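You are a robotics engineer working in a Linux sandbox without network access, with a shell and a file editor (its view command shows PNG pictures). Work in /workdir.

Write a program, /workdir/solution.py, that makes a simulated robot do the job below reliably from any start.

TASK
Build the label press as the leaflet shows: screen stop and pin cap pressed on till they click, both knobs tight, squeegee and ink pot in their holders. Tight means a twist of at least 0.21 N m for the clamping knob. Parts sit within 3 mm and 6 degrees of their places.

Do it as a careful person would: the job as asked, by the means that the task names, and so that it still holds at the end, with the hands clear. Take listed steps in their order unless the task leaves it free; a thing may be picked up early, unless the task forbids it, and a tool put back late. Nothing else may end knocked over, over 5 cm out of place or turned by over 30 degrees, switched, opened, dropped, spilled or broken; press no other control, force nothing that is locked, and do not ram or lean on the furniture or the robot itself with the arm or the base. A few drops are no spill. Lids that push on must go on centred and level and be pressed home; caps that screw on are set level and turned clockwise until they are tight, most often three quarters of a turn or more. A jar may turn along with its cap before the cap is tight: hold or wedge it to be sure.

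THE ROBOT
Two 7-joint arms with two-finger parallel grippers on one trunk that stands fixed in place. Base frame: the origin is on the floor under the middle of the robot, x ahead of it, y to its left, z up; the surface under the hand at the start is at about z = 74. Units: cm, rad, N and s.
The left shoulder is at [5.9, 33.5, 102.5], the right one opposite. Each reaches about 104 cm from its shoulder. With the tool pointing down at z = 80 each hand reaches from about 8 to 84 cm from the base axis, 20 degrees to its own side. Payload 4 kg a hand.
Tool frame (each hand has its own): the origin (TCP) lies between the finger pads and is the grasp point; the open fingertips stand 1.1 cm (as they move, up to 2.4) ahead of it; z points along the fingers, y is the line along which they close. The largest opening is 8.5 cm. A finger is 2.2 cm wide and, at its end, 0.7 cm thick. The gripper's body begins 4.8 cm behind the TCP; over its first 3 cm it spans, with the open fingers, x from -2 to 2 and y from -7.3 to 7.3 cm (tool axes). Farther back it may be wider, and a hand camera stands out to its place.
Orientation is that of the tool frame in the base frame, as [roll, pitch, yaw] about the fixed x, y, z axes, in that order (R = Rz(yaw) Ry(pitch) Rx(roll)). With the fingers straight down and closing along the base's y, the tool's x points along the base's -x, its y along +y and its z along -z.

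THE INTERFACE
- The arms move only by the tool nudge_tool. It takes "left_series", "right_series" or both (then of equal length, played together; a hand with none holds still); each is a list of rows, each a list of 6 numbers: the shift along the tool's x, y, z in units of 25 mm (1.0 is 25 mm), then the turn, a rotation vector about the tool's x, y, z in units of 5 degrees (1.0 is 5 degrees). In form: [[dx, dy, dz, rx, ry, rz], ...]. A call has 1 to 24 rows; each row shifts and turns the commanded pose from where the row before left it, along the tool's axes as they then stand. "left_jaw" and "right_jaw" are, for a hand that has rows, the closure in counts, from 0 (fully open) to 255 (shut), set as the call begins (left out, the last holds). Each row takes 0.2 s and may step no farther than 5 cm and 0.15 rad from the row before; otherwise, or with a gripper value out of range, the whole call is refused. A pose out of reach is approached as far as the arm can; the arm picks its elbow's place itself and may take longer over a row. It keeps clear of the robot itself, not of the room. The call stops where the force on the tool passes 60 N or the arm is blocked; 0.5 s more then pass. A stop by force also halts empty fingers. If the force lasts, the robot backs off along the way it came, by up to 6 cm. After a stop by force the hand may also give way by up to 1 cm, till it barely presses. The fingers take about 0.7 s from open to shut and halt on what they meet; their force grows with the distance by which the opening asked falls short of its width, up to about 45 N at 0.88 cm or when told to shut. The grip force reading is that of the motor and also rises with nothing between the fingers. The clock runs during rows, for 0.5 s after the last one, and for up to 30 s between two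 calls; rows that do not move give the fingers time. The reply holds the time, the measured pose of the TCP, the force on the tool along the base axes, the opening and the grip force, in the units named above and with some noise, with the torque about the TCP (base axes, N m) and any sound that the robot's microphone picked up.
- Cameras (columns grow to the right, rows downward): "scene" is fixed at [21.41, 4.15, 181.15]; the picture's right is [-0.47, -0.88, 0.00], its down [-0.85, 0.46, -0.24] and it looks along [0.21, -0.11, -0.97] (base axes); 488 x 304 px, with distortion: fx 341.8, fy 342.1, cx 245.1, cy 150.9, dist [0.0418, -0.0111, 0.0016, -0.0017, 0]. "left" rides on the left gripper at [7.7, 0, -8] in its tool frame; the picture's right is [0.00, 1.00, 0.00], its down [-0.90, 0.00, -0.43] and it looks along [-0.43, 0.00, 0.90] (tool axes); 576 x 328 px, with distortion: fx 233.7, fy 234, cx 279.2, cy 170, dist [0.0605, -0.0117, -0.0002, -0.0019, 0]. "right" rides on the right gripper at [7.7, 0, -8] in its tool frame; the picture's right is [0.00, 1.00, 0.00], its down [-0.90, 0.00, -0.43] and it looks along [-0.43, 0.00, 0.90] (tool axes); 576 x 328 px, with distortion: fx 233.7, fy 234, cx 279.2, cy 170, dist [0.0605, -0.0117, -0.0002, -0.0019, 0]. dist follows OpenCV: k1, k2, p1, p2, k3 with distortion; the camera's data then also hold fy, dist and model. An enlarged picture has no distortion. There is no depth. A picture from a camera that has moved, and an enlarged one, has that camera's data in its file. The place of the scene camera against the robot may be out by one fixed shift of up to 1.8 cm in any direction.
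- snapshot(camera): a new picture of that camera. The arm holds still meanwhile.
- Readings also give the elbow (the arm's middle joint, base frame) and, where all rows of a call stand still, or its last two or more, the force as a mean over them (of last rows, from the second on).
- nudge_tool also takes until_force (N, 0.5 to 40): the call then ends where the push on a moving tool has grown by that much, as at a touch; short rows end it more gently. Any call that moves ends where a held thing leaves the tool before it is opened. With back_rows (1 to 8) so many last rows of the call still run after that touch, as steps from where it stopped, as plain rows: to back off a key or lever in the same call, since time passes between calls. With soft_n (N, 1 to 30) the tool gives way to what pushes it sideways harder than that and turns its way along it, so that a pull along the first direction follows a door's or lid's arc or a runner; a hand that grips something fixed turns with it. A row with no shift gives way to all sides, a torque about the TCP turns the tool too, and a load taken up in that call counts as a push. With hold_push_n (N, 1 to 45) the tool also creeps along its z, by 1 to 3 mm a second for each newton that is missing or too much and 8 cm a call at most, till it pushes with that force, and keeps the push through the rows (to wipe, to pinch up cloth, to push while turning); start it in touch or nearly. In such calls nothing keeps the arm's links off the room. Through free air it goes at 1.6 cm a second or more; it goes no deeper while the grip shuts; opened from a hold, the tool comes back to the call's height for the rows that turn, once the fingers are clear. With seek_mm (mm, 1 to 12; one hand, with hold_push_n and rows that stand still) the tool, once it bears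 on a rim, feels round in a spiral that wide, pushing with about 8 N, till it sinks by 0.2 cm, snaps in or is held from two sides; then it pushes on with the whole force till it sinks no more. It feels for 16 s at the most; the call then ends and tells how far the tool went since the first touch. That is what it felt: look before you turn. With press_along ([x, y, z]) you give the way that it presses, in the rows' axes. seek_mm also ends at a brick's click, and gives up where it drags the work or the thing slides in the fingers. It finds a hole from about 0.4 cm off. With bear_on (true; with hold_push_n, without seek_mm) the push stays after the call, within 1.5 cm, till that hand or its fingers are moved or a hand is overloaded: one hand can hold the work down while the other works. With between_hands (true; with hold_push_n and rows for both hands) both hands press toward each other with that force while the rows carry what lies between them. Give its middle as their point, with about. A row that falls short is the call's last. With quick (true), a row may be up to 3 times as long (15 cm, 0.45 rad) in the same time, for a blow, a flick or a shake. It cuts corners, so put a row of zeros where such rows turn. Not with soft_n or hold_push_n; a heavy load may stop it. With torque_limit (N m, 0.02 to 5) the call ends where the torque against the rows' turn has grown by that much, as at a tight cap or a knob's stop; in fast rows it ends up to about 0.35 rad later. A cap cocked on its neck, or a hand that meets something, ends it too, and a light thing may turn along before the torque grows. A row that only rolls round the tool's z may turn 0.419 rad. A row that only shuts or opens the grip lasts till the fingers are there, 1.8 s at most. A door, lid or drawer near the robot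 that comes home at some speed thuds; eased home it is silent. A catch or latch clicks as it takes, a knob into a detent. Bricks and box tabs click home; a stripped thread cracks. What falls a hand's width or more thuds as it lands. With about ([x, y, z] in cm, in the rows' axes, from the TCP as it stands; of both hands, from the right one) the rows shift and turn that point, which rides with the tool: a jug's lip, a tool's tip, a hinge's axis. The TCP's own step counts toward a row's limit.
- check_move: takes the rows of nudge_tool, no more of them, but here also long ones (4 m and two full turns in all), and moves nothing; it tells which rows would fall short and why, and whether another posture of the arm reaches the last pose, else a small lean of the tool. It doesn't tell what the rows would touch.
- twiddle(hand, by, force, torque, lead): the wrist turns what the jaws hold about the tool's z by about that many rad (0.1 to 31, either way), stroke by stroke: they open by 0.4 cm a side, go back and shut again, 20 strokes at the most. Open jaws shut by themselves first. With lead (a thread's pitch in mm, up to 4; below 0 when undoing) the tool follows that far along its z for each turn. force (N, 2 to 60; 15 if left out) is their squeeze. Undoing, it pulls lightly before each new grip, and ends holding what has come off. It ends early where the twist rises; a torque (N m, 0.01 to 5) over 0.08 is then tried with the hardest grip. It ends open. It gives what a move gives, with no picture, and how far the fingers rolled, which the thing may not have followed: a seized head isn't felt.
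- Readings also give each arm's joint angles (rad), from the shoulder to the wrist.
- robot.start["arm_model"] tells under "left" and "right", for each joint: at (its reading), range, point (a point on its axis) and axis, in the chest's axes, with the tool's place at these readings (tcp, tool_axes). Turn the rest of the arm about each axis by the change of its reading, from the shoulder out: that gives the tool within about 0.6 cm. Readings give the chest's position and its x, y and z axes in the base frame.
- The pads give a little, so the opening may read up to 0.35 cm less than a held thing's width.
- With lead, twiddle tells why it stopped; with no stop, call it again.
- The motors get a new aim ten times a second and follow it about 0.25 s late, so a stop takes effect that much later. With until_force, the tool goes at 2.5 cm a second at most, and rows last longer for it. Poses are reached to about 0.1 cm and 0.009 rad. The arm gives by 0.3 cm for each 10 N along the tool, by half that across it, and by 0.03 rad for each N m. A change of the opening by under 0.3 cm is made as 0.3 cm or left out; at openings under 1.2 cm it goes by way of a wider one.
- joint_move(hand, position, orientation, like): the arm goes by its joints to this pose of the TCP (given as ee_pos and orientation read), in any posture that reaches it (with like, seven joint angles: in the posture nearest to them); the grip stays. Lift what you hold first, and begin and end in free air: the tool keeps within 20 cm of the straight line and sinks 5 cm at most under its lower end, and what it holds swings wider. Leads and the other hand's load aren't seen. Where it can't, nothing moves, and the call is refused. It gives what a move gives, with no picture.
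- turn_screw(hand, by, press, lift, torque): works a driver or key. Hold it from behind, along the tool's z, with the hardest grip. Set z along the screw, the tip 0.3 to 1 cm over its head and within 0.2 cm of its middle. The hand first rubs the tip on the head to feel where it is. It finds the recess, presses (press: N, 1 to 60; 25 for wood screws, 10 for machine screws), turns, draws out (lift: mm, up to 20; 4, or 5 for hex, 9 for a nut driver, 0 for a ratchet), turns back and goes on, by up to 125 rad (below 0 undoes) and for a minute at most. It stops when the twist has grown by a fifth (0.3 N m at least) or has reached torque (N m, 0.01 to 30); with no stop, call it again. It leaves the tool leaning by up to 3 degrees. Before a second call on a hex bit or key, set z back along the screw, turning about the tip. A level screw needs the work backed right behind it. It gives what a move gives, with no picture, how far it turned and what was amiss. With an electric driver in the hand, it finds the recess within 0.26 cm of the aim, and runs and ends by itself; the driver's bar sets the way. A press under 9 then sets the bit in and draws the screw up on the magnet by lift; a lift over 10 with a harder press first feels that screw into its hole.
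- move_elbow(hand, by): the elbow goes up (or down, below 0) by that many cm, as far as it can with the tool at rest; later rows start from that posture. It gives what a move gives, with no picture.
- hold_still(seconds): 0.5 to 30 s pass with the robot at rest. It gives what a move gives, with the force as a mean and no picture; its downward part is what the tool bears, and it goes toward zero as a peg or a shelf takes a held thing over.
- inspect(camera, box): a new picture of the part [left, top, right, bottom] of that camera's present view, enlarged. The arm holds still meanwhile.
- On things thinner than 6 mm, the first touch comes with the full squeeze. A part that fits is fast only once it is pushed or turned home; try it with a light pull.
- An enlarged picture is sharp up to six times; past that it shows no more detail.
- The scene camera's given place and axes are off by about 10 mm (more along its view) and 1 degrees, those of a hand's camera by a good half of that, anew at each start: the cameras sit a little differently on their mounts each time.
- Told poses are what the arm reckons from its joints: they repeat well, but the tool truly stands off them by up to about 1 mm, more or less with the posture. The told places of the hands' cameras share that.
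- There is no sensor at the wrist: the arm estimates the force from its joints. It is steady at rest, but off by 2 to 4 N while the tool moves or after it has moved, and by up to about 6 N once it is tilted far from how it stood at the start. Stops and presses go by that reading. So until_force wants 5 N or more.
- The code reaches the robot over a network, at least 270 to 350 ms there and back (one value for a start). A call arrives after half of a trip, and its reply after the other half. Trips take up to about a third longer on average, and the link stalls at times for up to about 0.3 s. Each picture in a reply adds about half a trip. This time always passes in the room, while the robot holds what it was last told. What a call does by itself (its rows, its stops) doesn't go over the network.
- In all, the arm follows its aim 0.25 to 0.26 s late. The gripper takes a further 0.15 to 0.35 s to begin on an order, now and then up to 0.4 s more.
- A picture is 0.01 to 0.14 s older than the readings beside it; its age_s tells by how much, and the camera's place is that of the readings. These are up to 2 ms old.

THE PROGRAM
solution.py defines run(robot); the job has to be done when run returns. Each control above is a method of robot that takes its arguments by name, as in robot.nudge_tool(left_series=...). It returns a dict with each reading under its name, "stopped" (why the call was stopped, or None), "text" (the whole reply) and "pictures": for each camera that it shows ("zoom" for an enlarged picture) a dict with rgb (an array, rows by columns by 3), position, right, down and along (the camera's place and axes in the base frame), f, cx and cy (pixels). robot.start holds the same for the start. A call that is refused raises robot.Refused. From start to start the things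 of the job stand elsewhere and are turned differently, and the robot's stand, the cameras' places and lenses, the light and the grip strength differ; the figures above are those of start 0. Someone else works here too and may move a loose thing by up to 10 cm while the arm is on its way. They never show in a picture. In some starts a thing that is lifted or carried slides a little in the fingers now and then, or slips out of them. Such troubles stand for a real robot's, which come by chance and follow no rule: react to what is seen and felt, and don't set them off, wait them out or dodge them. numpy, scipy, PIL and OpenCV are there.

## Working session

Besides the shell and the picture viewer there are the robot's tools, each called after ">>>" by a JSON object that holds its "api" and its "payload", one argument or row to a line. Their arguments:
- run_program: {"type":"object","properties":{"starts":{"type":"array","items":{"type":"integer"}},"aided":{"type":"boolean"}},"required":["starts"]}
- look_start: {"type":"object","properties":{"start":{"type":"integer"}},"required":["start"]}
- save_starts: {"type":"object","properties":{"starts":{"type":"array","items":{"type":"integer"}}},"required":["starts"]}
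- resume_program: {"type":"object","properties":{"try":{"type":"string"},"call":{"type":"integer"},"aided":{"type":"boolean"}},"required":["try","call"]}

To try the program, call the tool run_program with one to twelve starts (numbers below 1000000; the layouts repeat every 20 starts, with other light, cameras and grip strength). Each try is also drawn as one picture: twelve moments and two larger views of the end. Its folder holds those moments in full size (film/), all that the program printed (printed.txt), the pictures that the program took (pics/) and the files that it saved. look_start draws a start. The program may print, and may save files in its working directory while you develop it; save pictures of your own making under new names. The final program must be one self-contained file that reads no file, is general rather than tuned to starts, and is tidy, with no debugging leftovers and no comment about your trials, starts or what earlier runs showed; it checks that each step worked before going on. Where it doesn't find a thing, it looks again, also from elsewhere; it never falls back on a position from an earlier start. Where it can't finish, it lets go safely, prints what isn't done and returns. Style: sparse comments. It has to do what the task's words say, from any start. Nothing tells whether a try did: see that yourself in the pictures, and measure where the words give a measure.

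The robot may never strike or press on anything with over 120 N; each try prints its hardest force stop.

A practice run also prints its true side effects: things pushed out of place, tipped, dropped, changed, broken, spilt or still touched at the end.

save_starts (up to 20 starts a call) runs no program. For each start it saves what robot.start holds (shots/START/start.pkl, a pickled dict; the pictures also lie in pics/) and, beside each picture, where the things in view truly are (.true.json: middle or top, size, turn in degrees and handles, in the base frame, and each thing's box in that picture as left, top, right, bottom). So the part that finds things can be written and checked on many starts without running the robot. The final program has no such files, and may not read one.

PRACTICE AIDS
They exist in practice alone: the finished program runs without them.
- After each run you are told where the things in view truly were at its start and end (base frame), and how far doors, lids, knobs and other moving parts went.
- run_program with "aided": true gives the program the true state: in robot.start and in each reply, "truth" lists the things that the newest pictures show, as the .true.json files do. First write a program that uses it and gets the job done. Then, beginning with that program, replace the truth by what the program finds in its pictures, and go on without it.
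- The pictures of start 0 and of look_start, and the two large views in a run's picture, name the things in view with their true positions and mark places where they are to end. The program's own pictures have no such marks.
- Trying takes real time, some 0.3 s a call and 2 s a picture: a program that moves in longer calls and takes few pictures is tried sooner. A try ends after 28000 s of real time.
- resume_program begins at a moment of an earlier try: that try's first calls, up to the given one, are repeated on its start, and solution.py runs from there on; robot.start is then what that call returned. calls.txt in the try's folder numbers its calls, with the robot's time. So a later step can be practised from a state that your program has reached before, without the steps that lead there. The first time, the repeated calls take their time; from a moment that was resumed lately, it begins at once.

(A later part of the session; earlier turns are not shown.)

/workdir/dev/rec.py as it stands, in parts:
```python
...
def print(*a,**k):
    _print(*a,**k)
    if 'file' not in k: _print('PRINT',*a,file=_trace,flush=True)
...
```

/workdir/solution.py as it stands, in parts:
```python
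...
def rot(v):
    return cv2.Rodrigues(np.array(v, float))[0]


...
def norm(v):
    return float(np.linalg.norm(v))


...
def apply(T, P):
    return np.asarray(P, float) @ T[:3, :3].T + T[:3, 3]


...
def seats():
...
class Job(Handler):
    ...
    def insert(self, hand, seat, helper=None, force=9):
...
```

>>> {"api": "run_program", "payload": {
  "starts": [504,509,510,511,515,517,518,519,500,507,512,516]
}}

```text
start 504: the program ran to its end; ended at 1579 s after 780 calls; force stops 0; side effects: none; picture: runs/037_start504/film.png
truly, at the start (base frame, cm): press base middle [44.1, -18.8, 77.3], turned -92.0 degrees; platen post middle [32.8, 16.5, 76.0], turned -30.0 degrees; label platen middle [34.9, 2.0, 75.0], turned -94.0 degrees; hinge block middle [69.3, 2.6, 77.7], turned -30.0 degrees; hinge block middle [63.2, -23.2, 77.7], turned 74.0 degrees; press head middle [65.3, -47.3, 75.7], turned 41.0 degrees; hinge pin middle [61.4, 8.4, 76.4], turned 0.0 degrees; printing screen middle [43.9, -60.1, 74.7], turned -14.0 degrees; clamp bar middle [46.8, 15.6, 74.5], turned -135.0 degrees; squeegee middle [36.6, 24.3, 74.9], turned -74.0 degrees; white ink pot middle [60.3, 22.2, 76.0], turned -3.0 degrees; pin cap middle [63.9, -37.3, 75.0], turned 125.0 degrees; screen stop middle [49.3, 1.3, 74.9], turned -160.0 degrees; clamping knob middle [34.6, -37.0, 75.1], turned 30.0 degrees; clamping knob middle [53.4, -44.3, 75.1], turned 73.0 degrees; leaflet middle [84.2, -21.2, 87.3], turned -96.0 degrees
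truly, at the end (base frame, cm): press base middle [44.1, -18.8, 77.3], turned -92.0 degrees; hinge block middle [54.3, -24.6, 78.4], turned 88.0 degrees; hinge block middle [54.7, -13.8, 78.4], turned -92.0 degrees; press head middle [52.5, -19.3, 80.9], turned -92.0 degrees; hinge pin middle [54.5, -18.9, 80.4], turned -3.0 degrees; printing screen middle [42.4, -18.9, 80.7], turned -92.0 degrees; clamp bar middle [51.0, -19.2, 80.9], turned -91.0 degrees; squeegee middle [39.3, -9.4, 77.9], turned 88.0 degrees; white ink pot middle [38.7, -27.6, 76.7], turned 162.0 degrees; pin cap middle [54.3, -26.6, 80.5], turned -2.0 degrees; clamping knob middle [51.0, -22.2, 82.6], turned -107.0 degrees; clamping knob middle [51.2, -16.2, 82.6], turned 44.0 degrees
the hinge block slipped out of the fingers
The press is built.

start 509: the program ran to its end; ended at 1505 s after 747 calls; force stops 0; side effects: none; picture: runs/037_start509/film.png
truly, at the start (base frame, cm): press base middle [37.5, -21.0, 77.3], turned -90.0 degrees; platen post middle [19.9, -30.7, 76.0], turned -5.0 degrees; label platen middle [27.1, 22.9, 75.0], turned 95.0 degrees; hinge block middle [28.5, 1.0, 77.7], turned -8.0 degrees; hinge block middle [57.0, -24.2, 77.7], turned -27.0 degrees; press head middle [60.2, -47.3, 75.7], turned 11.0 degrees; hinge pin middle [51.4, 8.4, 76.4], turned 0.0 degrees; printing screen middle [40.7, -56.6, 74.7], turned -24.0 degrees; clamp bar middle [25.4, 12.5, 74.5], turned -22.0 degrees; squeegee middle [40.3, 24.2, 74.9], turned -103.0 degrees; white ink pot middle [55.0, 21.6, 76.0], turned 118.0 degrees; pin cap middle [47.9, -38.6, 75.0], turned 106.0 degrees; screen stop middle [36.3, 15.1, 74.9], turned -55.0 degrees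; clamping knob middle [55.0, -38.9, 75.1], turned 29.0 degrees; clamping knob middle [31.7, -38.2, 75.1], turned 83.0 degrees; leaflet middle [72.3, -18.9, 87.3], turned -88.0 degrees
truly, at the end (base frame, cm): press base middle [37.5, -21.0, 77.3], turned -90.0 degrees; platen post middle [34.3, -21.0, 76.7], turned 90.0 degrees; hinge block middle [48.0, -15.7, 78.4], turned -90.0 degrees; hinge block middle [48.0, -26.5, 78.4], turned -90.0 degrees; press head middle [46.0, -21.2, 80.9], turned -91.0 degrees; hinge pin middle [48.0, -20.8, 80.5], turned 0.0 degrees; printing screen middle [36.0, -21.1, 80.7], turned -91.0 degrees; clamp bar middle [44.6, -21.1, 80.9], turned 89.0 degrees; squeegee middle [32.5, -11.7, 77.9], turned 90.0 degrees; white ink pot middle [32.5, -30.0, 76.7], turned 116.0 degrees; pin cap middle [48.0, -28.5, 80.5], turned -179.0 degrees; screen stop middle [26.8, -21.0, 77.4], turned -10.0 degrees; clamping knob middle [44.5, -24.2, 82.6], turned -175.0 degrees; clamping knob middle [44.6, -18.2, 82.6], turned -101.0 degrees
the fingers missed the screen stop
The press is built.

start 510: the program ran to its end; ended at 1647 s after 841 calls; force stops 0; side effects: none; picture: runs/037_start510/film.png
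truly, at the start (base frame, cm): press base middle [39.0, -28.1, 77.3], turned -89.0 degrees; platen post middle [49.8, 9.4, 76.0], turned -101.0 degrees; label platen middle [41.1, -4.0, 75.0], turned -117.0 degrees; hinge block middle [59.1, -35.7, 77.7], turned -27.0 degrees; hinge block middle [57.2, -44.9, 77.7], turned 82.0 degrees; press head middle [55.6, -63.2, 75.7], turned 74.0 degrees; hinge pin middle [51.4, -1.6, 76.4], turned 0.0 degrees; printing screen middle [31.9, -67.1, 74.7], turned 16.0 degrees; clamp bar middle [21.5, -16.8, 74.5], turned 98.0 degrees; squeegee middle [39.3, 8.2, 74.9], turned -61.0 degrees; white ink pot middle [21.9, -7.0, 76.0], turned 134.0 degrees; pin cap middle [45.3, -47.7, 75.0], turned 76.0 degrees; screen stop middle [26.3, 7.4, 74.9], turned 144.0 degrees; clamping knob middle [35.5, -48.4, 75.1], turned 62.0 degrees; clamping knob middle [24.8, -49.4, 75.1], turned 57.0 degrees; leaflet middle [74.6, -24.6, 87.3], turned -93.0 degrees
truly, at the end (base frame, cm): press base middle [39.0, -28.1, 77.3], turned -89.0 degrees; platen post middle [35.8, -28.1, 76.7], turned 91.0 degrees; label platen middle [35.8, -28.2, 78.7], turned 91.0 degrees; hinge block middle [49.5, -22.6, 78.4], turned -89.0 degrees; hinge block middle [49.6, -33.3, 78.4], turned 91.0 degrees; press head middle [47.5, -27.9, 80.9], turned -89.0 degrees; hinge pin middle [49.5, -27.5, 80.4], turned -179.0 degrees; printing screen middle [37.5, -28.1, 80.7], turned -89.0 degrees; clamp bar middle [46.1, -27.9, 80.9], turned 91.0 degrees; squeegee middle [33.9, -18.9, 77.9], turned 91.0 degrees; white ink pot middle [34.1, -37.1, 76.7], turned -2.0 degrees; pin cap middle [49.6, -35.3, 80.4], turned -179.0 degrees; screen stop middle [28.3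, -28.2, 77.4], turned 59.0 degrees; clamping knob middle [46.1, -30.9, 82.6], turned -106.0 degrees; clamping knob middle [46.0, -24.9, 82.6], turned 40.0 degrees
the fingers missed the platen post
the press head slipped out of the fingers
The press is built.

start 511: the program ran to its end; ended at 1484 s after 758 calls; force stops 0; side effects: none; picture: runs/037_start511/film.png
truly, at the start (base frame, cm): press base middle [45.5, -18.6, 77.3], turned -86.0 degrees; platen post middle [35.3, 2.5, 76.0], turned -176.0 degrees; label platen middle [37.1, 25.1, 75.0], turned -91.0 degrees; hinge block middle [48.8, -2.3, 77.7], turned 111.0 degrees; hinge block middle [64.3, -31.4, 77.7], turned -155.0 degrees; press head middle [65.2, -51.8, 75.7], turned 125.0 degrees; hinge pin middle [61.4, 13.4, 76.4], turned 0.0 degrees; printing screen middle [46.3, -46.6, 74.7], turned -90.0 degrees; clamp bar middle [76.1, 7.2, 74.5], turned -34.0 degrees; squeegee middle [58.8, 30.9, 74.9], turned -108.0 degrees; white ink pot middle [37.2, 10.1, 76.0], turned -127.0 degrees; pin cap middle [64.4, -25.4, 75.0], turned 92.0 degrees; screen stop middle [65.7, -9.3, 74.9], turned 153.0 degrees; clamping knob middle [43.4, -35.0, 75.1], turned 90.0 degrees; clamping knob middle [32.5, -50.2, 75.1], turned -111.0 degrees
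truly, at the end (base frame, cm): press base middle [45.5, -18.6, 77.3], turned -86.0 degrees; platen post middle [42.4, -18.8, 76.7], turned 4.0 degrees; label platen middle [42.4, -18.8, 78.7], turned -86.0 degrees; hinge block middle [56.4, -23.2, 78.4], turned -86.0 degrees; hinge block middle [55.6, -12.5, 78.4], turned -86.0 degrees; press head middle [54.0, -18.1, 80.9], turned -86.0 degrees; hinge pin middle [56.0, -17.5, 80.4], turned -175.0 degrees; printing screen middle [44.0, -18.9, 80.7], turned -85.0 degrees; clamp bar middle [52.6, -18.2, 80.9], turned 95.0 degrees; squeegee middle [39.8, -9.8, 77.9], turned 94.0 degrees; white ink pot middle [41.3, -27.8, 76.7], turned -88.0 degrees; pin cap middle [56.5, -25.2, 80.4], turned -176.0 degrees; screen stop middle [34.9, -19.5, 77.4], turned 143.0 degrees; clamping knob middle [52.8, -21.2, 82.6], turned -171.0 degrees; clamping knob middle [52.4, -15.2, 82.6], turned -29.0 degrees
the pin cap lies otherwise than was thought
The press is built.

start 515: the program ran to its end; ended at 1562 s after 746 calls; force stops 0; side effects: none; picture: runs/037_start515/film.png
truly, at the start (base frame, cm): press base middle [39.5, -22.2, 77.3], turned -91.0 degrees; platen post middle [29.6, 19.9, 76.0], turned -86.0 degrees; label platen middle [39.7, 12.5, 75.0], turned -97.0 degrees; hinge block middle [46.1, -2.1, 77.7], turned -120.0 degrees; hinge block middle [59.5, -21.8, 77.7], turned 167.0 degrees; press head middle [75.0, -40.7, 75.7], turned -46.0 degrees; hinge pin middle [56.4, 8.4, 76.4], turned 0.0 degrees; printing screen middle [36.5, -51.5, 74.7], turned -180.0 degrees; clamp bar middle [61.6, -13.7, 74.5], turned 72.0 degrees; squeegee middle [56.1, 21.6, 74.9], turned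 -88.0 degrees; white ink pot middle [37.4, 4.3, 76.0], turned 113.0 degrees; pin cap middle [50.5, -38.9, 75.0], turned 82.0 degrees; screen stop middle [32.3, -5.1, 74.9], turned -154.0 degrees; clamping knob middle [50.8, -58.5, 75.1], turned -11.0 degrees; clamping knob middle [42.8, -38.1, 75.1], turned -115.0 degrees; leaflet middle [78.0, -8.8, 87.3], turned -84.0 degrees
truly, at the end (base frame, cm): press base middle [39.5, -22.2, 77.3], turned -91.0 degrees; label platen middle [36.4, -22.1, 78.7], turned -91.0 degrees; hinge block middle [50.1, -16.9, 78.4], turned 89.0 degrees; hinge block middle [49.9, -27.7, 78.4], turned 89.0 degrees; press head middle [48.0, -22.3, 80.9], turned -91.0 degrees; hinge pin middle [50.0, -21.9, 80.4], turned -1.0 degrees; printing screen middle [37.9, -22.1, 80.7], turned -91.0 degrees; clamp bar middle [46.5, -22.3, 80.9], turned -91.0 degrees; squeegee middle [34.7, -12.8, 77.9], turned 89.0 degrees; white ink pot middle [34.4, -31.1, 76.7], turned 6.0 degrees; pin cap middle [49.9, -29.6, 80.4], turned 179.0 degrees; screen stop middle [28.8, -22.0, 77.4], turned 32.0 degrees; clamping knob middle [46.5, -25.3, 82.6], turned -110.0 degrees; clamping knob middle [46.6, -19.3, 82.6], turned -176.0 degrees
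the fingers missed the knob
The press is built.

start 517: the program ran to its end; ended at 1504 s after 760 calls; force stops 0; side effects: none; picture: runs/037_start517/film.png
truly, at the start (base frame, cm): press base middle [41.0, -13.4, 77.3], turned -89.0 degrees; platen post middle [58.8, 5.1, 76.0], turned -113.0 degrees; label platen middle [36.6, 22.7, 75.0], turned 13.0 degrees; hinge block middle [29.3, 8.1, 77.7], turned -169.0 degrees; hinge block middle [58.8, -1.5, 77.7], turned 39.0 degrees; press head middle [57.5, -36.8, 75.7], turned -10.0 degrees; hinge pin middle [56.4, 18.4, 76.4], turned 0.0 degrees; printing screen middle [38.6, -52.2, 74.7], turned 26.0 degrees; clamp bar middle [47.1, 23.4, 74.5], turned -28.0 degrees; squeegee middle [47.9, 33.5, 74.9], turned -94.0 degrees; white ink pot middle [33.8, 33.4, 76.0], turned -80.0 degrees; pin cap middle [58.4, -25.8, 75.0], turned 58.0 degrees; screen stop middle [58.6, 30.4, 74.9], turned 15.0 degrees; clamping knob middle [45.3, -35.8, 75.1], turned -132.0 degrees; leaflet middle [75.1, -2.5, 87.3], turned -86.0 degrees
truly, at the end (base frame, cm): press base middle [41.0, -13.4, 77.3], turned -89.0 degrees; platen post middle [37.8, -13.5, 76.7], turned -89.0 degrees; label platen middle [37.8, -13.4, 78.7], turned -89.0 degrees; hinge block middle [51.5, -18.7, 78.4], turned 91.0 degrees; hinge block middle [51.4, -7.9, 78.4], turned 91.0 degrees; press head middle [49.5, -13.4, 80.9], turned -89.0 degrees; hinge pin middle [51.4, -12.9, 80.5], turned 1.0 degrees; printing screen middle [39.3, -13.6, 80.7], turned -89.0 degrees; clamp bar middle [47.9, -13.5, 80.9], turned 91.0 degrees; squeegee middle [35.9, -4.1, 77.9], turned 91.0 degrees; white ink pot middle [36.1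, -22.4, 76.7], turned -32.0 degrees; pin cap middle [51.6, -20.7, 80.5], turned 0.0 degrees; screen stop middle [30.3, -13.6, 77.4], turned -113.0 degrees; clamping knob middle [48.0, -10.5, 82.6], turned -42.0 degrees; clamping knob middle [48.1, -16.5, 82.6], turned -33.0 degrees
the fingers missed the screen stop
The press is built.

start 518: the program ran to its end; ended at 1725 s after 874 calls; force stops 0; side effects: none; picture: runs/037_start518/film.png
truly, at the start (base frame, cm): press base middle [44.5, -20.8, 77.3], turned -89.0 degrees; platen post middle [28.1, -1.1, 76.0], turned 111.0 degrees; label platen middle [26.4, 6.6, 75.0], turned -77.0 degrees; hinge block middle [24.4, 15.4, 77.7], turned 30.0 degrees; hinge block middle [32.7, -36.9, 77.7], turned -76.0 degrees; press head middle [63.3, -49.3, 75.7], turned -93.0 degrees; hinge pin middle [51.4, 8.4, 76.4], turned 0.0 degrees; printing screen middle [39.9, -60.4, 74.7], turned -54.0 degrees; clamp bar middle [42.7, 13.7, 74.5], turned 131.0 degrees; squeegee middle [41.6, 24.1, 74.9], turned -97.0 degrees; white ink pot middle [54.4, 24.9, 76.0], turned 8.0 degrees; pin cap middle [35.7, -41.3, 75.0], turned 61.0 degrees; screen stop middle [25.1, -7.7, 74.9], turned 153.0 degrees; clamping knob middle [54.9, -37.9, 75.1], turned -13.0 degrees; leaflet middle [74.7, -20.0, 87.3], turned -91.0 degrees
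truly, at the end (base frame, cm): press base middle [44.5, -20.8, 77.3], turned -89.0 degrees; hinge block middle [54.9, -15.3, 78.4], turned -90.0 degrees; hinge block middle [55.0, -26.1, 78.4], turned -90.0 degrees; press head middle [53.0, -20.6, 80.9], turned -90.0 degrees; hinge pin middle [55.0, -20.3, 80.4], turned 0.0 degrees; printing screen middle [42.9, -20.8, 80.7], turned -89.0 degrees; clamp bar middle [51.5, -20.6, 80.9], turned -90.0 degrees; squeegee middle [39.4, -11.6, 77.9], turned 91.0 degrees; white ink pot middle [39.5, -29.7, 76.7], turned 67.0 degrees; pin cap middle [55.0, -28.0, 80.4], turned -180.0 degrees; clamping knob middle [51.6, -23.6, 82.6], turned -105.0 degrees; clamping knob middle [51.5, -17.6, 82.6], turned 113.0 degrees
the fingers missed the screen stop
The press is built.

start 519: the program ran to its end; ended at 1465 s after 734 calls; force stops 0; side effects: none; picture: runs/037_start519/film.png
truly, at the start (base frame, cm): press base middle [37.7, -17.4, 77.3], turned -96.0 degrees; platen post middle [27.8, 22.2, 76.0], turned 90.0 degrees; label platen middle [24.9, 11.4, 75.0], turned -22.0 degrees; hinge block middle [54.7, -34.6, 77.7], turned 110.0 degrees; hinge block middle [35.2, -33.5, 77.7], turned -7.0 degrees; press head middle [62.2, -51.7, 75.7], turned 45.0 degrees; hinge pin middle [51.4, 13.4, 76.4], turned 0.0 degrees; printing screen middle [32.3, -56.3, 74.7], turned -117.0 degrees; clamp bar middle [44.0, 5.8, 74.5], turned 178.0 degrees; squeegee middle [44.6, 31.6, 74.9], turned -99.0 degrees; white ink pot middle [29.4, 30.4, 76.0], turned -164.0 degrees; pin cap middle [48.0, -37.3, 75.0], turned 77.0 degrees; screen stop middle [44.8, 22.4, 74.9], turned 0.0 degrees; clamping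 knob middle [38.7, -39.7, 75.1], turned 77.0 degrees; clamping knob middle [25.4, -34.5, 75.1], turned -69.0 degrees; leaflet middle [69.8, -17.9, 87.3], turned -89.0 degrees
truly, at the end (base frame, cm): press base middle [37.7, -17.4, 77.3], turned -96.0 degrees; label platen middle [34.5, -17.0, 78.7], turned -97.0 degrees; hinge block middle [47.5, -23.9, 78.4], turned -96.0 degrees; hinge block middle [48.8, -13.2, 78.4], turned -97.0 degrees; press head middle [46.2, -18.3, 80.9], turned -97.0 degrees; hinge pin middle [48.2, -18.1, 80.4], turned -7.0 degrees; printing screen middle [36.2, -17.2, 80.7], turned -96.0 degrees; clamp bar middle [44.8, -18.0, 80.9], turned 84.0 degrees; squeegee middle [33.7, -7.5, 77.9], turned 84.0 degrees; white ink pot middle [31.8, -25.6, 76.7], turned -155.0 degrees; pin cap middle [47.2, -25.8, 80.4], turned 176.0 degrees; screen stop middle [27.1, -16.2, 77.4], turned 148.0 degrees; clamping knob middle [44.4, -21.1, 82.6], turned -106.0 degrees; clamping knob middle [45.1, -15.1, 82.6], turned -120.0 degrees
the screen stop slipped out of the fingers
The press is built.

start 500: the program ran to its end; ended at 1585 s after 809 calls; force stops 0; side effects: none; picture: runs/037_start500/film.png
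truly, at the start (base frame, cm): press base middle [50.4, -18.0, 77.3], turned -96.0 degrees; platen post middle [39.2, -1.1, 76.0], turned -30.0 degrees; label platen middle [45.2, 11.7, 75.0], turned -50.0 degrees; hinge block middle [69.6, -2.4, 77.7], turned 156.0 degrees; hinge block middle [59.1, -2.1, 77.7], turned 116.0 degrees; press head middle [65.3, -43.9, 75.7], turned 162.0 degrees; hinge pin middle [66.4, 13.3, 76.4], turned 0.0 degrees; printing screen middle [47.0, -48.9, 74.7], turned 84.0 degrees; clamp bar middle [44.3, 34.5, 74.5], turned 97.0 degrees; squeegee middle [48.7, 22.8, 74.9], turned -97.0 degrees; white ink pot middle [61.5, 31.0, 76.0], turned -6.0 degrees; pin cap middle [68.9, -23.2, 75.0], turned 97.0 degrees; screen stop middle [56.8, 9.4, 74.9], turned -2.0 degrees; clamping knob middle [40.8, -36.2, 75.1], turned -54.0 degrees; clamping knob middle [76.4, -33.0, 75.1], turned 169.0 degrees
truly, at the end (base frame, cm): press base middle [50.4, -18.0, 77.3], turned -96.0 degrees; label platen middle [47.3, -17.7, 78.7], turned 84.0 degrees; hinge block middle [60.3, -24.5, 78.4], turned -96.0 degrees; hinge block middle [61.5, -13.8, 78.4], turned 84.0 degrees; press head middle [59.0, -19.0, 80.9], turned -96.0 degrees; hinge pin middle [61.0, -18.8, 80.4], turned -7.0 degrees; printing screen middle [49.1, -17.9, 80.7], turned -96.0 degrees; clamp bar middle [57.6, -18.8, 80.9], turned 84.0 degrees; squeegee middle [46.4, -8.2, 77.9], turned 84.0 degrees; white ink pot middle [44.6, -26.3, 76.7], turned 177.0 degrees; pin cap middle [60.1, -26.5, 80.5], turned -6.0 degrees; screen stop middle [39.8, -16.9, 77.4], turned -68.0 degrees; clamping knob middle [57.9, -15.9, 82.6], turned 174.0 degrees; clamping knob middle [57.2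, -21.9, 82.6], turned -38.0 degrees
the pin cap lies otherwise than was thought
The press is built.

start 507: the program ran to its end; ended at 1495 s after 758 calls; force stops 0; side effects: none; picture: runs/037_start507/film.png
truly, at the start (base frame, cm): press base middle [42.3, -18.0, 77.3], turned -97.0 degrees; platen post middle [33.6, -0.9, 76.0], turned -16.0 degrees; label platen middle [32.0, 8.7, 75.0], turned 150.0 degrees; hinge block middle [45.1, 20.4, 77.7], turned 134.0 degrees; hinge block middle [68.2, -47.3, 77.7], turned -60.0 degrees; press head middle [58.8, -40.1, 75.7], turned 17.0 degrees; hinge pin middle [56.4, 13.4, 76.4], turned 0.0 degrees; printing screen middle [41.7, -58.4, 74.7], turned 122.0 degrees; clamp bar middle [29.2, 31.3, 74.5], turned 50.0 degrees; squeegee middle [41.3, 33.6, 74.9], turned -83.0 degrees; white ink pot middle [33.2, 20.3, 76.0], turned 10.0 degrees; pin cap middle [49.3, -38.5, 75.0], turned 121.0 degrees; screen stop middle [47.2, 5.5, 74.9], turned 93.0 degrees; clamping knob middle [33.0, -44.5, 75.1], turned 172.0 degrees; clamping knob middle [38.3, -36.2, 75.1], turned -17.0 degrees; leaflet middle [79.1, -14.2, 87.3], turned -93.0 degrees
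truly, at the end (base frame, cm): press base middle [42.3, -18.0, 77.3], turned -97.0 degrees; platen post middle [39.1, -17.6, 76.7], turned -6.0 degrees; hinge block middle [53.4, -13.9, 78.4], turned -97.0 degrees; hinge block middle [52.1, -24.6, 78.4], turned -97.0 degrees; press head middle [50.7, -19.1, 80.9], turned -98.0 degrees; hinge pin middle [52.7, -18.9, 80.4], turned 174.0 degrees; printing screen middle [40.8, -17.8, 80.7], turned -96.0 degrees; clamp bar middle [49.3, -18.8, 80.9], turned -96.0 degrees; squeegee middle [38.5, -8.2, 77.9], turned 83.0 degrees; white ink pot middle [36.3, -26.3, 76.7], turned -75.0 degrees; pin cap middle [51.8, -26.5, 80.4], turned 173.0 degrees; screen stop middle [31.7, -16.8, 77.4], turned 37.0 degrees; clamping knob middle [49.7, -15.9, 82.6], turned 97.0 degrees; clamping knob middle [48.9, -21.9, 82.6], turned 31.0 degrees
the pin cap lies otherwise than was thought
the squeegee slipped out of the fingers
The press is built.

start 512: the program ran to its end; ended at 1518 s after 771 calls; force stops 0; side effects: none; picture: runs/037_start512/film.png
truly, at the start (base frame, cm): press base middle [44.6, -16.5, 77.3], turned -171.0 degrees; platen post middle [44.8, 11.7, 76.0], turned 64.0 degrees; label platen middle [49.1, 28.8, 75.0], turned 17.0 degrees; hinge block middle [52.1, 1.6, 77.7], turned 35.0 degrees; hinge block middle [30.1, -35.0, 77.7], turned 108.0 degrees; press head middle [54.0, -48.1, 75.7], turned 120.0 degrees; hinge pin middle [51.4, 13.4, 76.4], turned 0.0 degrees; printing screen middle [31.8, -60.8, 74.7], turned -159.0 degrees; clamp bar middle [23.3, 36.2, 74.5], turned 178.0 degrees; squeegee middle [33.8, 31.9, 74.9], turned -70.0 degrees; white ink pot middle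 [34.1, 21.8, 76.0], turned -58.0 degrees; pin cap middle [50.8, -35.0, 75.0], turned 75.0 degrees; screen stop middle [33.5, 38.7, 74.9], turned -172.0 degrees; clamping knob middle [56.6, -36.9, 75.1], turned 91.0 degrees; clamping knob middle [27.5, -21.0, 75.1], turned 80.0 degrees; leaflet middle [73.6, -6.9, 87.3], turned -89.0 degrees
truly, at the end (base frame, cm): press base middle [41.9, -16.5, 77.3], turned -172.0 degrees; hinge block middle [38.0, -27.7, 78.4], turned 8.0 degrees; hinge block middle [48.6, -26.2, 78.4], turned 8.0 degrees; press head middle [43.0, -25.0, 80.9], turned -173.0 degrees; hinge pin middle [43.7, -26.9, 80.4], turned 97.0 degrees; printing screen middle [41.8, -15.0, 80.7], turned -173.0 degrees; clamp bar middle [42.9, -23.6, 80.9], turned 7.0 degrees; squeegee middle [50.4, -10.4, 77.9], turned -172.0 degrees; white ink pot middle [32.3, -12.7, 76.7], turned -90.0 degrees; pin cap middle [36.0, -27.9, 80.4], turned 97.0 degrees; clamping knob middle [39.9, -23.9, 82.6], turned 98.0 degrees; clamping knob middle [45.8, -23.2, 82.6], turned -42.0 degrees
the ink pot is no longer where it lay
The press is built.

start 516: the program ran to its end; ended at 1423 s after 745 calls; force stops 0; side effects: none; picture: runs/037_start516/film.png
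truly, at the start (base frame, cm): press base middle [42.5, -21.0, 77.3], turned -90.0 degrees; platen post middle [33.0, -4.5, 76.0], turned 89.0 degrees; label platen middle [32.2, 4.4, 75.0], turned 25.0 degrees; hinge block middle [50.3, 2.3, 77.7], turned 141.0 degrees; hinge block middle [57.9, -53.8, 77.7], turned -106.0 degrees; press head middle [32.1, -48.1, 75.7], turned -157.0 degrees; hinge pin middle [56.4, 8.4, 76.4], turned 0.0 degrees; printing screen middle [40.6, -60.9, 74.7], turned 87.0 degrees; clamp bar middle [63.7, -11.4, 74.5], turned -110.0 degrees; squeegee middle [40.3, 23.4, 74.9], turned -98.0 degrees; white ink pot middle [49.8, 17.8, 76.0], turned -5.0 degrees; pin cap middle [52.5, -38.3, 75.0], turned 102.0 degrees; screen stop middle [31.2, 25.4, 74.9], turned 72.0 degrees; clamping knob middle [26.3, -25.7, 75.1], turned -171.0 degrees; clamping knob middle [53.0, -45.8, 75.1], turned 72.0 degrees; leaflet middle [79.6, -17.9, 87.3], turned -94.0 degrees
truly, at the end (base frame, cm): press base middle [42.5, -21.0, 77.3], turned -90.0 degrees; hinge block middle [53.0, -26.5, 78.4], turned 90.0 degrees; hinge block middle [53.0, -15.7, 78.4], turned -90.0 degrees; press head middle [51.0, -21.2, 80.9], turned -90.0 degrees; hinge pin middle [53.0, -20.7, 80.5], turned -180.0 degrees; printing screen middle [40.9, -21.1, 80.7], turned -90.0 degrees; clamp bar middle [49.5, -21.1, 80.9], turned 90.0 degrees; squeegee middle [37.5, -11.7, 77.9], turned 90.0 degrees; white ink pot middle [37.5, -30.0, 76.7], turned -65.0 degrees; pin cap middle [52.9, -28.5, 80.5], turned -180.0 degrees; screen stop middle [31.8, -21.0, 77.4], turned 47.0 degrees; clamping knob middle [49.5, -18.2, 82.6], turned -175.0 degrees; clamping knob middle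 [49.5, -24.2, 82.6], turned 107.0 degrees
the fingers missed the platen
The press is built.
```

```bash
cd /workdir && cmp solution.py /tmp/final_037.py && echo same && cat > /tmp/end037.txt <<'E'
504 base 44.1 -18.8 77.3 -92;block 54.3 -24.6 78.4 88;block 54.7 -13.8 78.4 -92;head 52.5 -19.3 80.9 -92;pin 54.5 -18.9 80.4 -3;screen 42.4 -18.9 80.7 -92;bar 51.0 -19.2 80.9 -91;squeegee 39.3 -9.4 77.9 88;pot 38.7 -27.6 76.7 0;cap 54.3 -26.6 80.5 -2;knob 51.0 -22.2 82.6 0;knob 51.2 -16.2 82.6 0
509 base 37.5 -21.0 77.3 -90;post 34.3 -21.0 76.7 90;block 48.0 -15.7 78.4 -90;block 48.0 -26.5 78.4 -90;head 46.0 -21.2 80.9 -91;pin 48.0 -20.8 80.5 0;screen 36.0 -21.1 80.7 -91;bar 44.6 -21.1 80.9 89;squeegee 32.5 -11.7 77.9 90;pot 32.5 -30.0 76.7 0;cap 48.0 -28.5 80.5 -179;stop 26.8 -21.0 77.4 0;knob 44.5 -24.2 82.6 0;knob 44.6 -18.2 82.6 0
510 base 39.0 -28.1 77.3 -89;post 35.8 -28.1 76.7 91;platen 35.8 -28.2 78.7 91;block 49.5 -22.6 78.4 -89;block 49.6 -33.3 78.4 91;head 47.5 -27.9 80.9 -89;pin 49.5 -27.5 80.4 -179;screen 37.5 -28.1 80.7 -89;bar 46.1 -27.9 80.9 91;squeegee 33.9 -18.9 77.9 91;pot 34.1 -37.1 76.7 0;cap 49.6 -35.3 80.4 -179;stop 28.3 -28.2 77.4 0;knob 46.1 -30.9 82.6 0;knob 46.0 -24.9 82.6 0
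511 base 45.5 -18.6 77.3 -86;post 42.4 -18.8 76.7 4;platen 42.4 -18.8 78.7 -86;block 56.4 -23.2 78.4 -86;block 55.6 -12.5 78.4 -86;head 54.0 -18.1 80.9 -86;pin 56.0 -17.5 80.4 -175;screen 44.0 -18.9 80.7 -85;bar 52.6 -18.2 80.9 95;squeegee 39.8 -9.8 77.9 94;pot 41.3 -27.8 76.7 0;cap 56.5 -25.2 80.4 -176;stop 34.9 -19.5 77.4 0;knob 52.8 -21.2 82.6 0;knob 52.4 -15.2 82.6 0
515 base 39.5 -22.2 77.3 -91;platen 36.4 -22.1 78.7 -91;block 50.1 -16.9 78.4 89;block 49.9 -27.7 78.4 89;head 48.0 -22.3 80.9 -91;pin 50.0 -21.9 80.4 -1;screen 37.9 -22.1 80.7 -91;bar 46.5 -22.3 80.9 -91;squeegee 34.7 -12.8 77.9 89;pot 34.4 -31.1 76.7 0;cap 49.9 -29.6 80.4 179;stop 28.8 -22.0 77.4 0;knob 46.5 -25.3 82.6 0;knob 46.6 -19.3 82.6 0
517 base 41.0 -13.4 77.3 -89;post 37.8 -13.5 76.7 -89;platen 37.8 -13.4 78.7 -89;block 51.5 -18.7 78.4 91;block 51.4 -7.9 78.4 91;head 49.5 -13.4 80.9 -89;pin 51.4 -12.9 80.5 1;screen 39.3 -13.6 80.7 -89;bar 47.9 -13.5 80.9 91;squeegee 35.9 -4.1 77.9 91;pot 36.1 -22.4 76.7 0;cap 51.6 -20.7 80.5 0;stop 30.3 -13.6 77.4 0;knob 48.0 -10.5 82.6 0;knob 48.1 -16.5 82.6 0
518 base 44.5 -20.8 77.3 -89;block 54.9 -15.3 78.4 -90;block 55.0 -26.1 78.4 -90;head 53.0 -20.6 80.9 -90;pin 55.0 -20.3 80.4 0;screen 42.9 -20.8 80.7 -89;bar 51.5 -20.6 80.9 -90;squeegee 39.4 -11.6 77.9 91;pot 39.5 -29.7 76.7 0;cap 55.0 -28.0 80.4 -180;knob 51.6 -23.6 82.6 0;knob 51.5 -17.6 82.6 0
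519 base 37.7 -17.4 77.3 -96;platen 34.5 -17.0 78.7 -97;block 47.5 -23.9 78.4 -96;block 48.8 -13.2 78.4 -97;head 46.2 -18.3 80.9 -97;pin 48.2 -18.1 80.4 -7;screen 36.2 -17.2 80.7 -96;bar 44.8 -18.0 80.9 84;squeegee 33.7 -7.5 77.9 84;pot 31.8 -25.6 76.7 0;cap 47.2 -25.8 80.4 176;stop 27.1 -16.2 77.4 0;knob 44.4 -21.1 82.6 0;knob 45.1 -15.1 82.6 0
500 base 50.4 -18.0 77.3 -96;platen 47.3 -17.7 78.7 84;block 60.3 -24.5 78.4 -96;block 61.5 -13.8 78.4 84;head 59.0 -19.0 80.9 -96;pin 61.0 -18.8 80.4 -7;screen 49.1 -17.9 80.7 -96;bar 57.6 -18.8 80.9 84;squeegee 46.4 -8.2 77.9 84;pot 44.6 -26.3 76.7 0;cap 60.1 -26.5 80.5 -6;stop 39.8 -16.9 77.4 0;knob 57.9 -15.9 82.6 0;knob 57.2 -21.9 82.6 0
507 base 42.3 -18.0 77.3 -97;post 39.1 -17.6 76.7 -6;block 53.4 -13.9 78.4 -97;block 52.1 -24.6 78.4 -97;head 50.7 -19.1 80.9 -98;pin 52.7 -18.9 80.4 174;screen 40.8 -17.8 80.7 -96;bar 49.3 -18.8 80.9 -96;squeegee 38.5 -8.2 77.9 83;pot 36.3 -26.3 76.7 0;cap 51.8 -26.5 80.4 173;stop 31.7 -16.8 77.4 0;knob 49.7 -15.9 82.6 0;knob 48.9 -21.9 82.6 0
512 base 41.9 -16.5 77.3 -172;block 38.0 -27.7 78.4 8;block 48.6 -26.2 78.4 8;head 43.0 -25.0 80.9 -173;pin 43.7 -26.9 80.4 97;screen 41.8 -15.0 80.7 -173;bar 42.9 -23.6 80.9 7;squeegee 50.4 -10.4 77.9 -172;pot 32.3 -12.7 76.7 0;cap 36.0 -27.9 80.4 97;knob 39.9 -23.9 82.6 0;knob 45.8 -23.2 82.6 0
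516 base 42.5 -21.0 77.3 -90;block 53.0 -26.5 78.4 90;block 53.0 -15.7 78.4 -90;head 51.0 -21.2 80.9 -90;pin 53.0 -20.7 80.5 -180;screen 40.9 -21.1 80.7 -90;bar 49.5 -21.1 80.9 90;squeegee 37.5 -11.7 77.9 90;pot 37.5 -30.0 76.7 0;cap 52.9 -28.5 80.5 -180;stop 31.8 -21.0 77.4 0;knob 49.5 -18.2 82.6 0;knob 49.5 -24.2 82.6 0
E
cat > /tmp/meas.py <<'E'
import sys,numpy as np
sys.path.insert(0,'/workdir'); import solution as S
N={'stop':S.STOP,'post':S.POST,'platen':S.PLATEN,'block':S.BLOCK,'head':S.HEAD,'pin':S.PIN,'cap':S.CAP,'screen':S.SCREEN,'bar':S.BAR,'knob':S.KNOB,'pot':S.POT,'squeegee':S.SQUEEGEE}
for l in open(sys.argv[1]):
    st,rest=l.split(' ',1); P=[(p.split()[0],np.array(p.split()[1:],float)) for p in rest.split(';')]
    b=P[0][1]; R=S.rot(S.Z*np.radians(b[3]+90)); out=[]; wa=0
    for n,v in P[1:]:
        q=(v[:3]-b[:3])@R; q=np.array([-q[1],q[0],q[2]+3.3])
        d=min((q-S.apply(s.place,s.kind.shape.mid) for s in S.seats() if s.kind is N[n]),key=np.linalg.norm)
        out.append((np.linalg.norm(d),n,d))
        if n not in('stop','knob','pot'): wa=max(wa,abs((v[3]-b[3]+45)%90-45))
    out.sort(key=lambda o:-o[0])
    print(st,'; '.join('%s %.2f %s'%(n,e,d.round(2)) for e,n,d in out[:2]),'| turn',wa,'| unlisted',[k for k in N if k not in dict(P)])
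E
python3 /tmp/meas.py /tmp/end037.txt; rm -rf __pycache__/solution*
```

```text
same
504 head 0.26 [ 0.21 -0.15 -0.06]; bar 0.24 [ 0.16 -0.09 -0.15] | turn 1.0 | unlisted ['stop', 'post', 'platen']
509 head 0.22 [ 0.2  -0.06 -0.06]; knob 0.21 [ 0.11  0.1  -0.15] | turn 1.0 | unlisted ['platen']
510 knob 0.23 [-0.17  0.05 -0.15]; knob 0.23 [-0.16  0.05 -0.15] | turn 0 | unlisted []
511 screen 0.23 [ 0.19  0.07 -0.09]; bar 0.21 [ 0.1   0.11 -0.15] | turn 1.0 | unlisted []
515 pin 0.25 [-0.15 -0.01 -0.2 ]; cap 0.24 [-0.13  0.03 -0.2 ] | turn 0 | unlisted ['post']
517 bar 0.29 [ 0.22 -0.1  -0.15]; screen 0.22 [ 0.17 -0.11 -0.09] | turn 1.0 | unlisted []
518 cap 0.24 [ 0.03 -0.13 -0.2 ]; knob 0.23 [-0.17  0.05 -0.15] | turn 1.0 | unlisted ['stop', 'post', 'platen']
519 cap 0.27 [ 0.01 -0.17 -0.2 ]; bar 0.24 [-0.15  0.12 -0.15] | turn 2.0 | unlisted ['post']
500 screen 0.30 [ 0.04  0.29 -0.09]; bar 0.29 [ 0.04  0.24 -0.15] | turn 1.0 | unlisted ['post']
507 pin 0.22 [-0.04 -0.07 -0.2 ]; cap 0.22 [-0.07 -0.03 -0.2 ] | turn 1.0 | unlisted ['platen']
512 knob 0.23 [-0.02  0.18 -0.15]; bar 0.23 [-0.    0.17 -0.15] | turn 1.0 | unlisted ['stop', 'post', 'platen']
516 head 0.22 [ 0.2  -0.06 -0.06]; cap 0.21 [ 0.15 -0.1  -0.1 ] | turn 0 | unlisted ['post', 'platen']
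```

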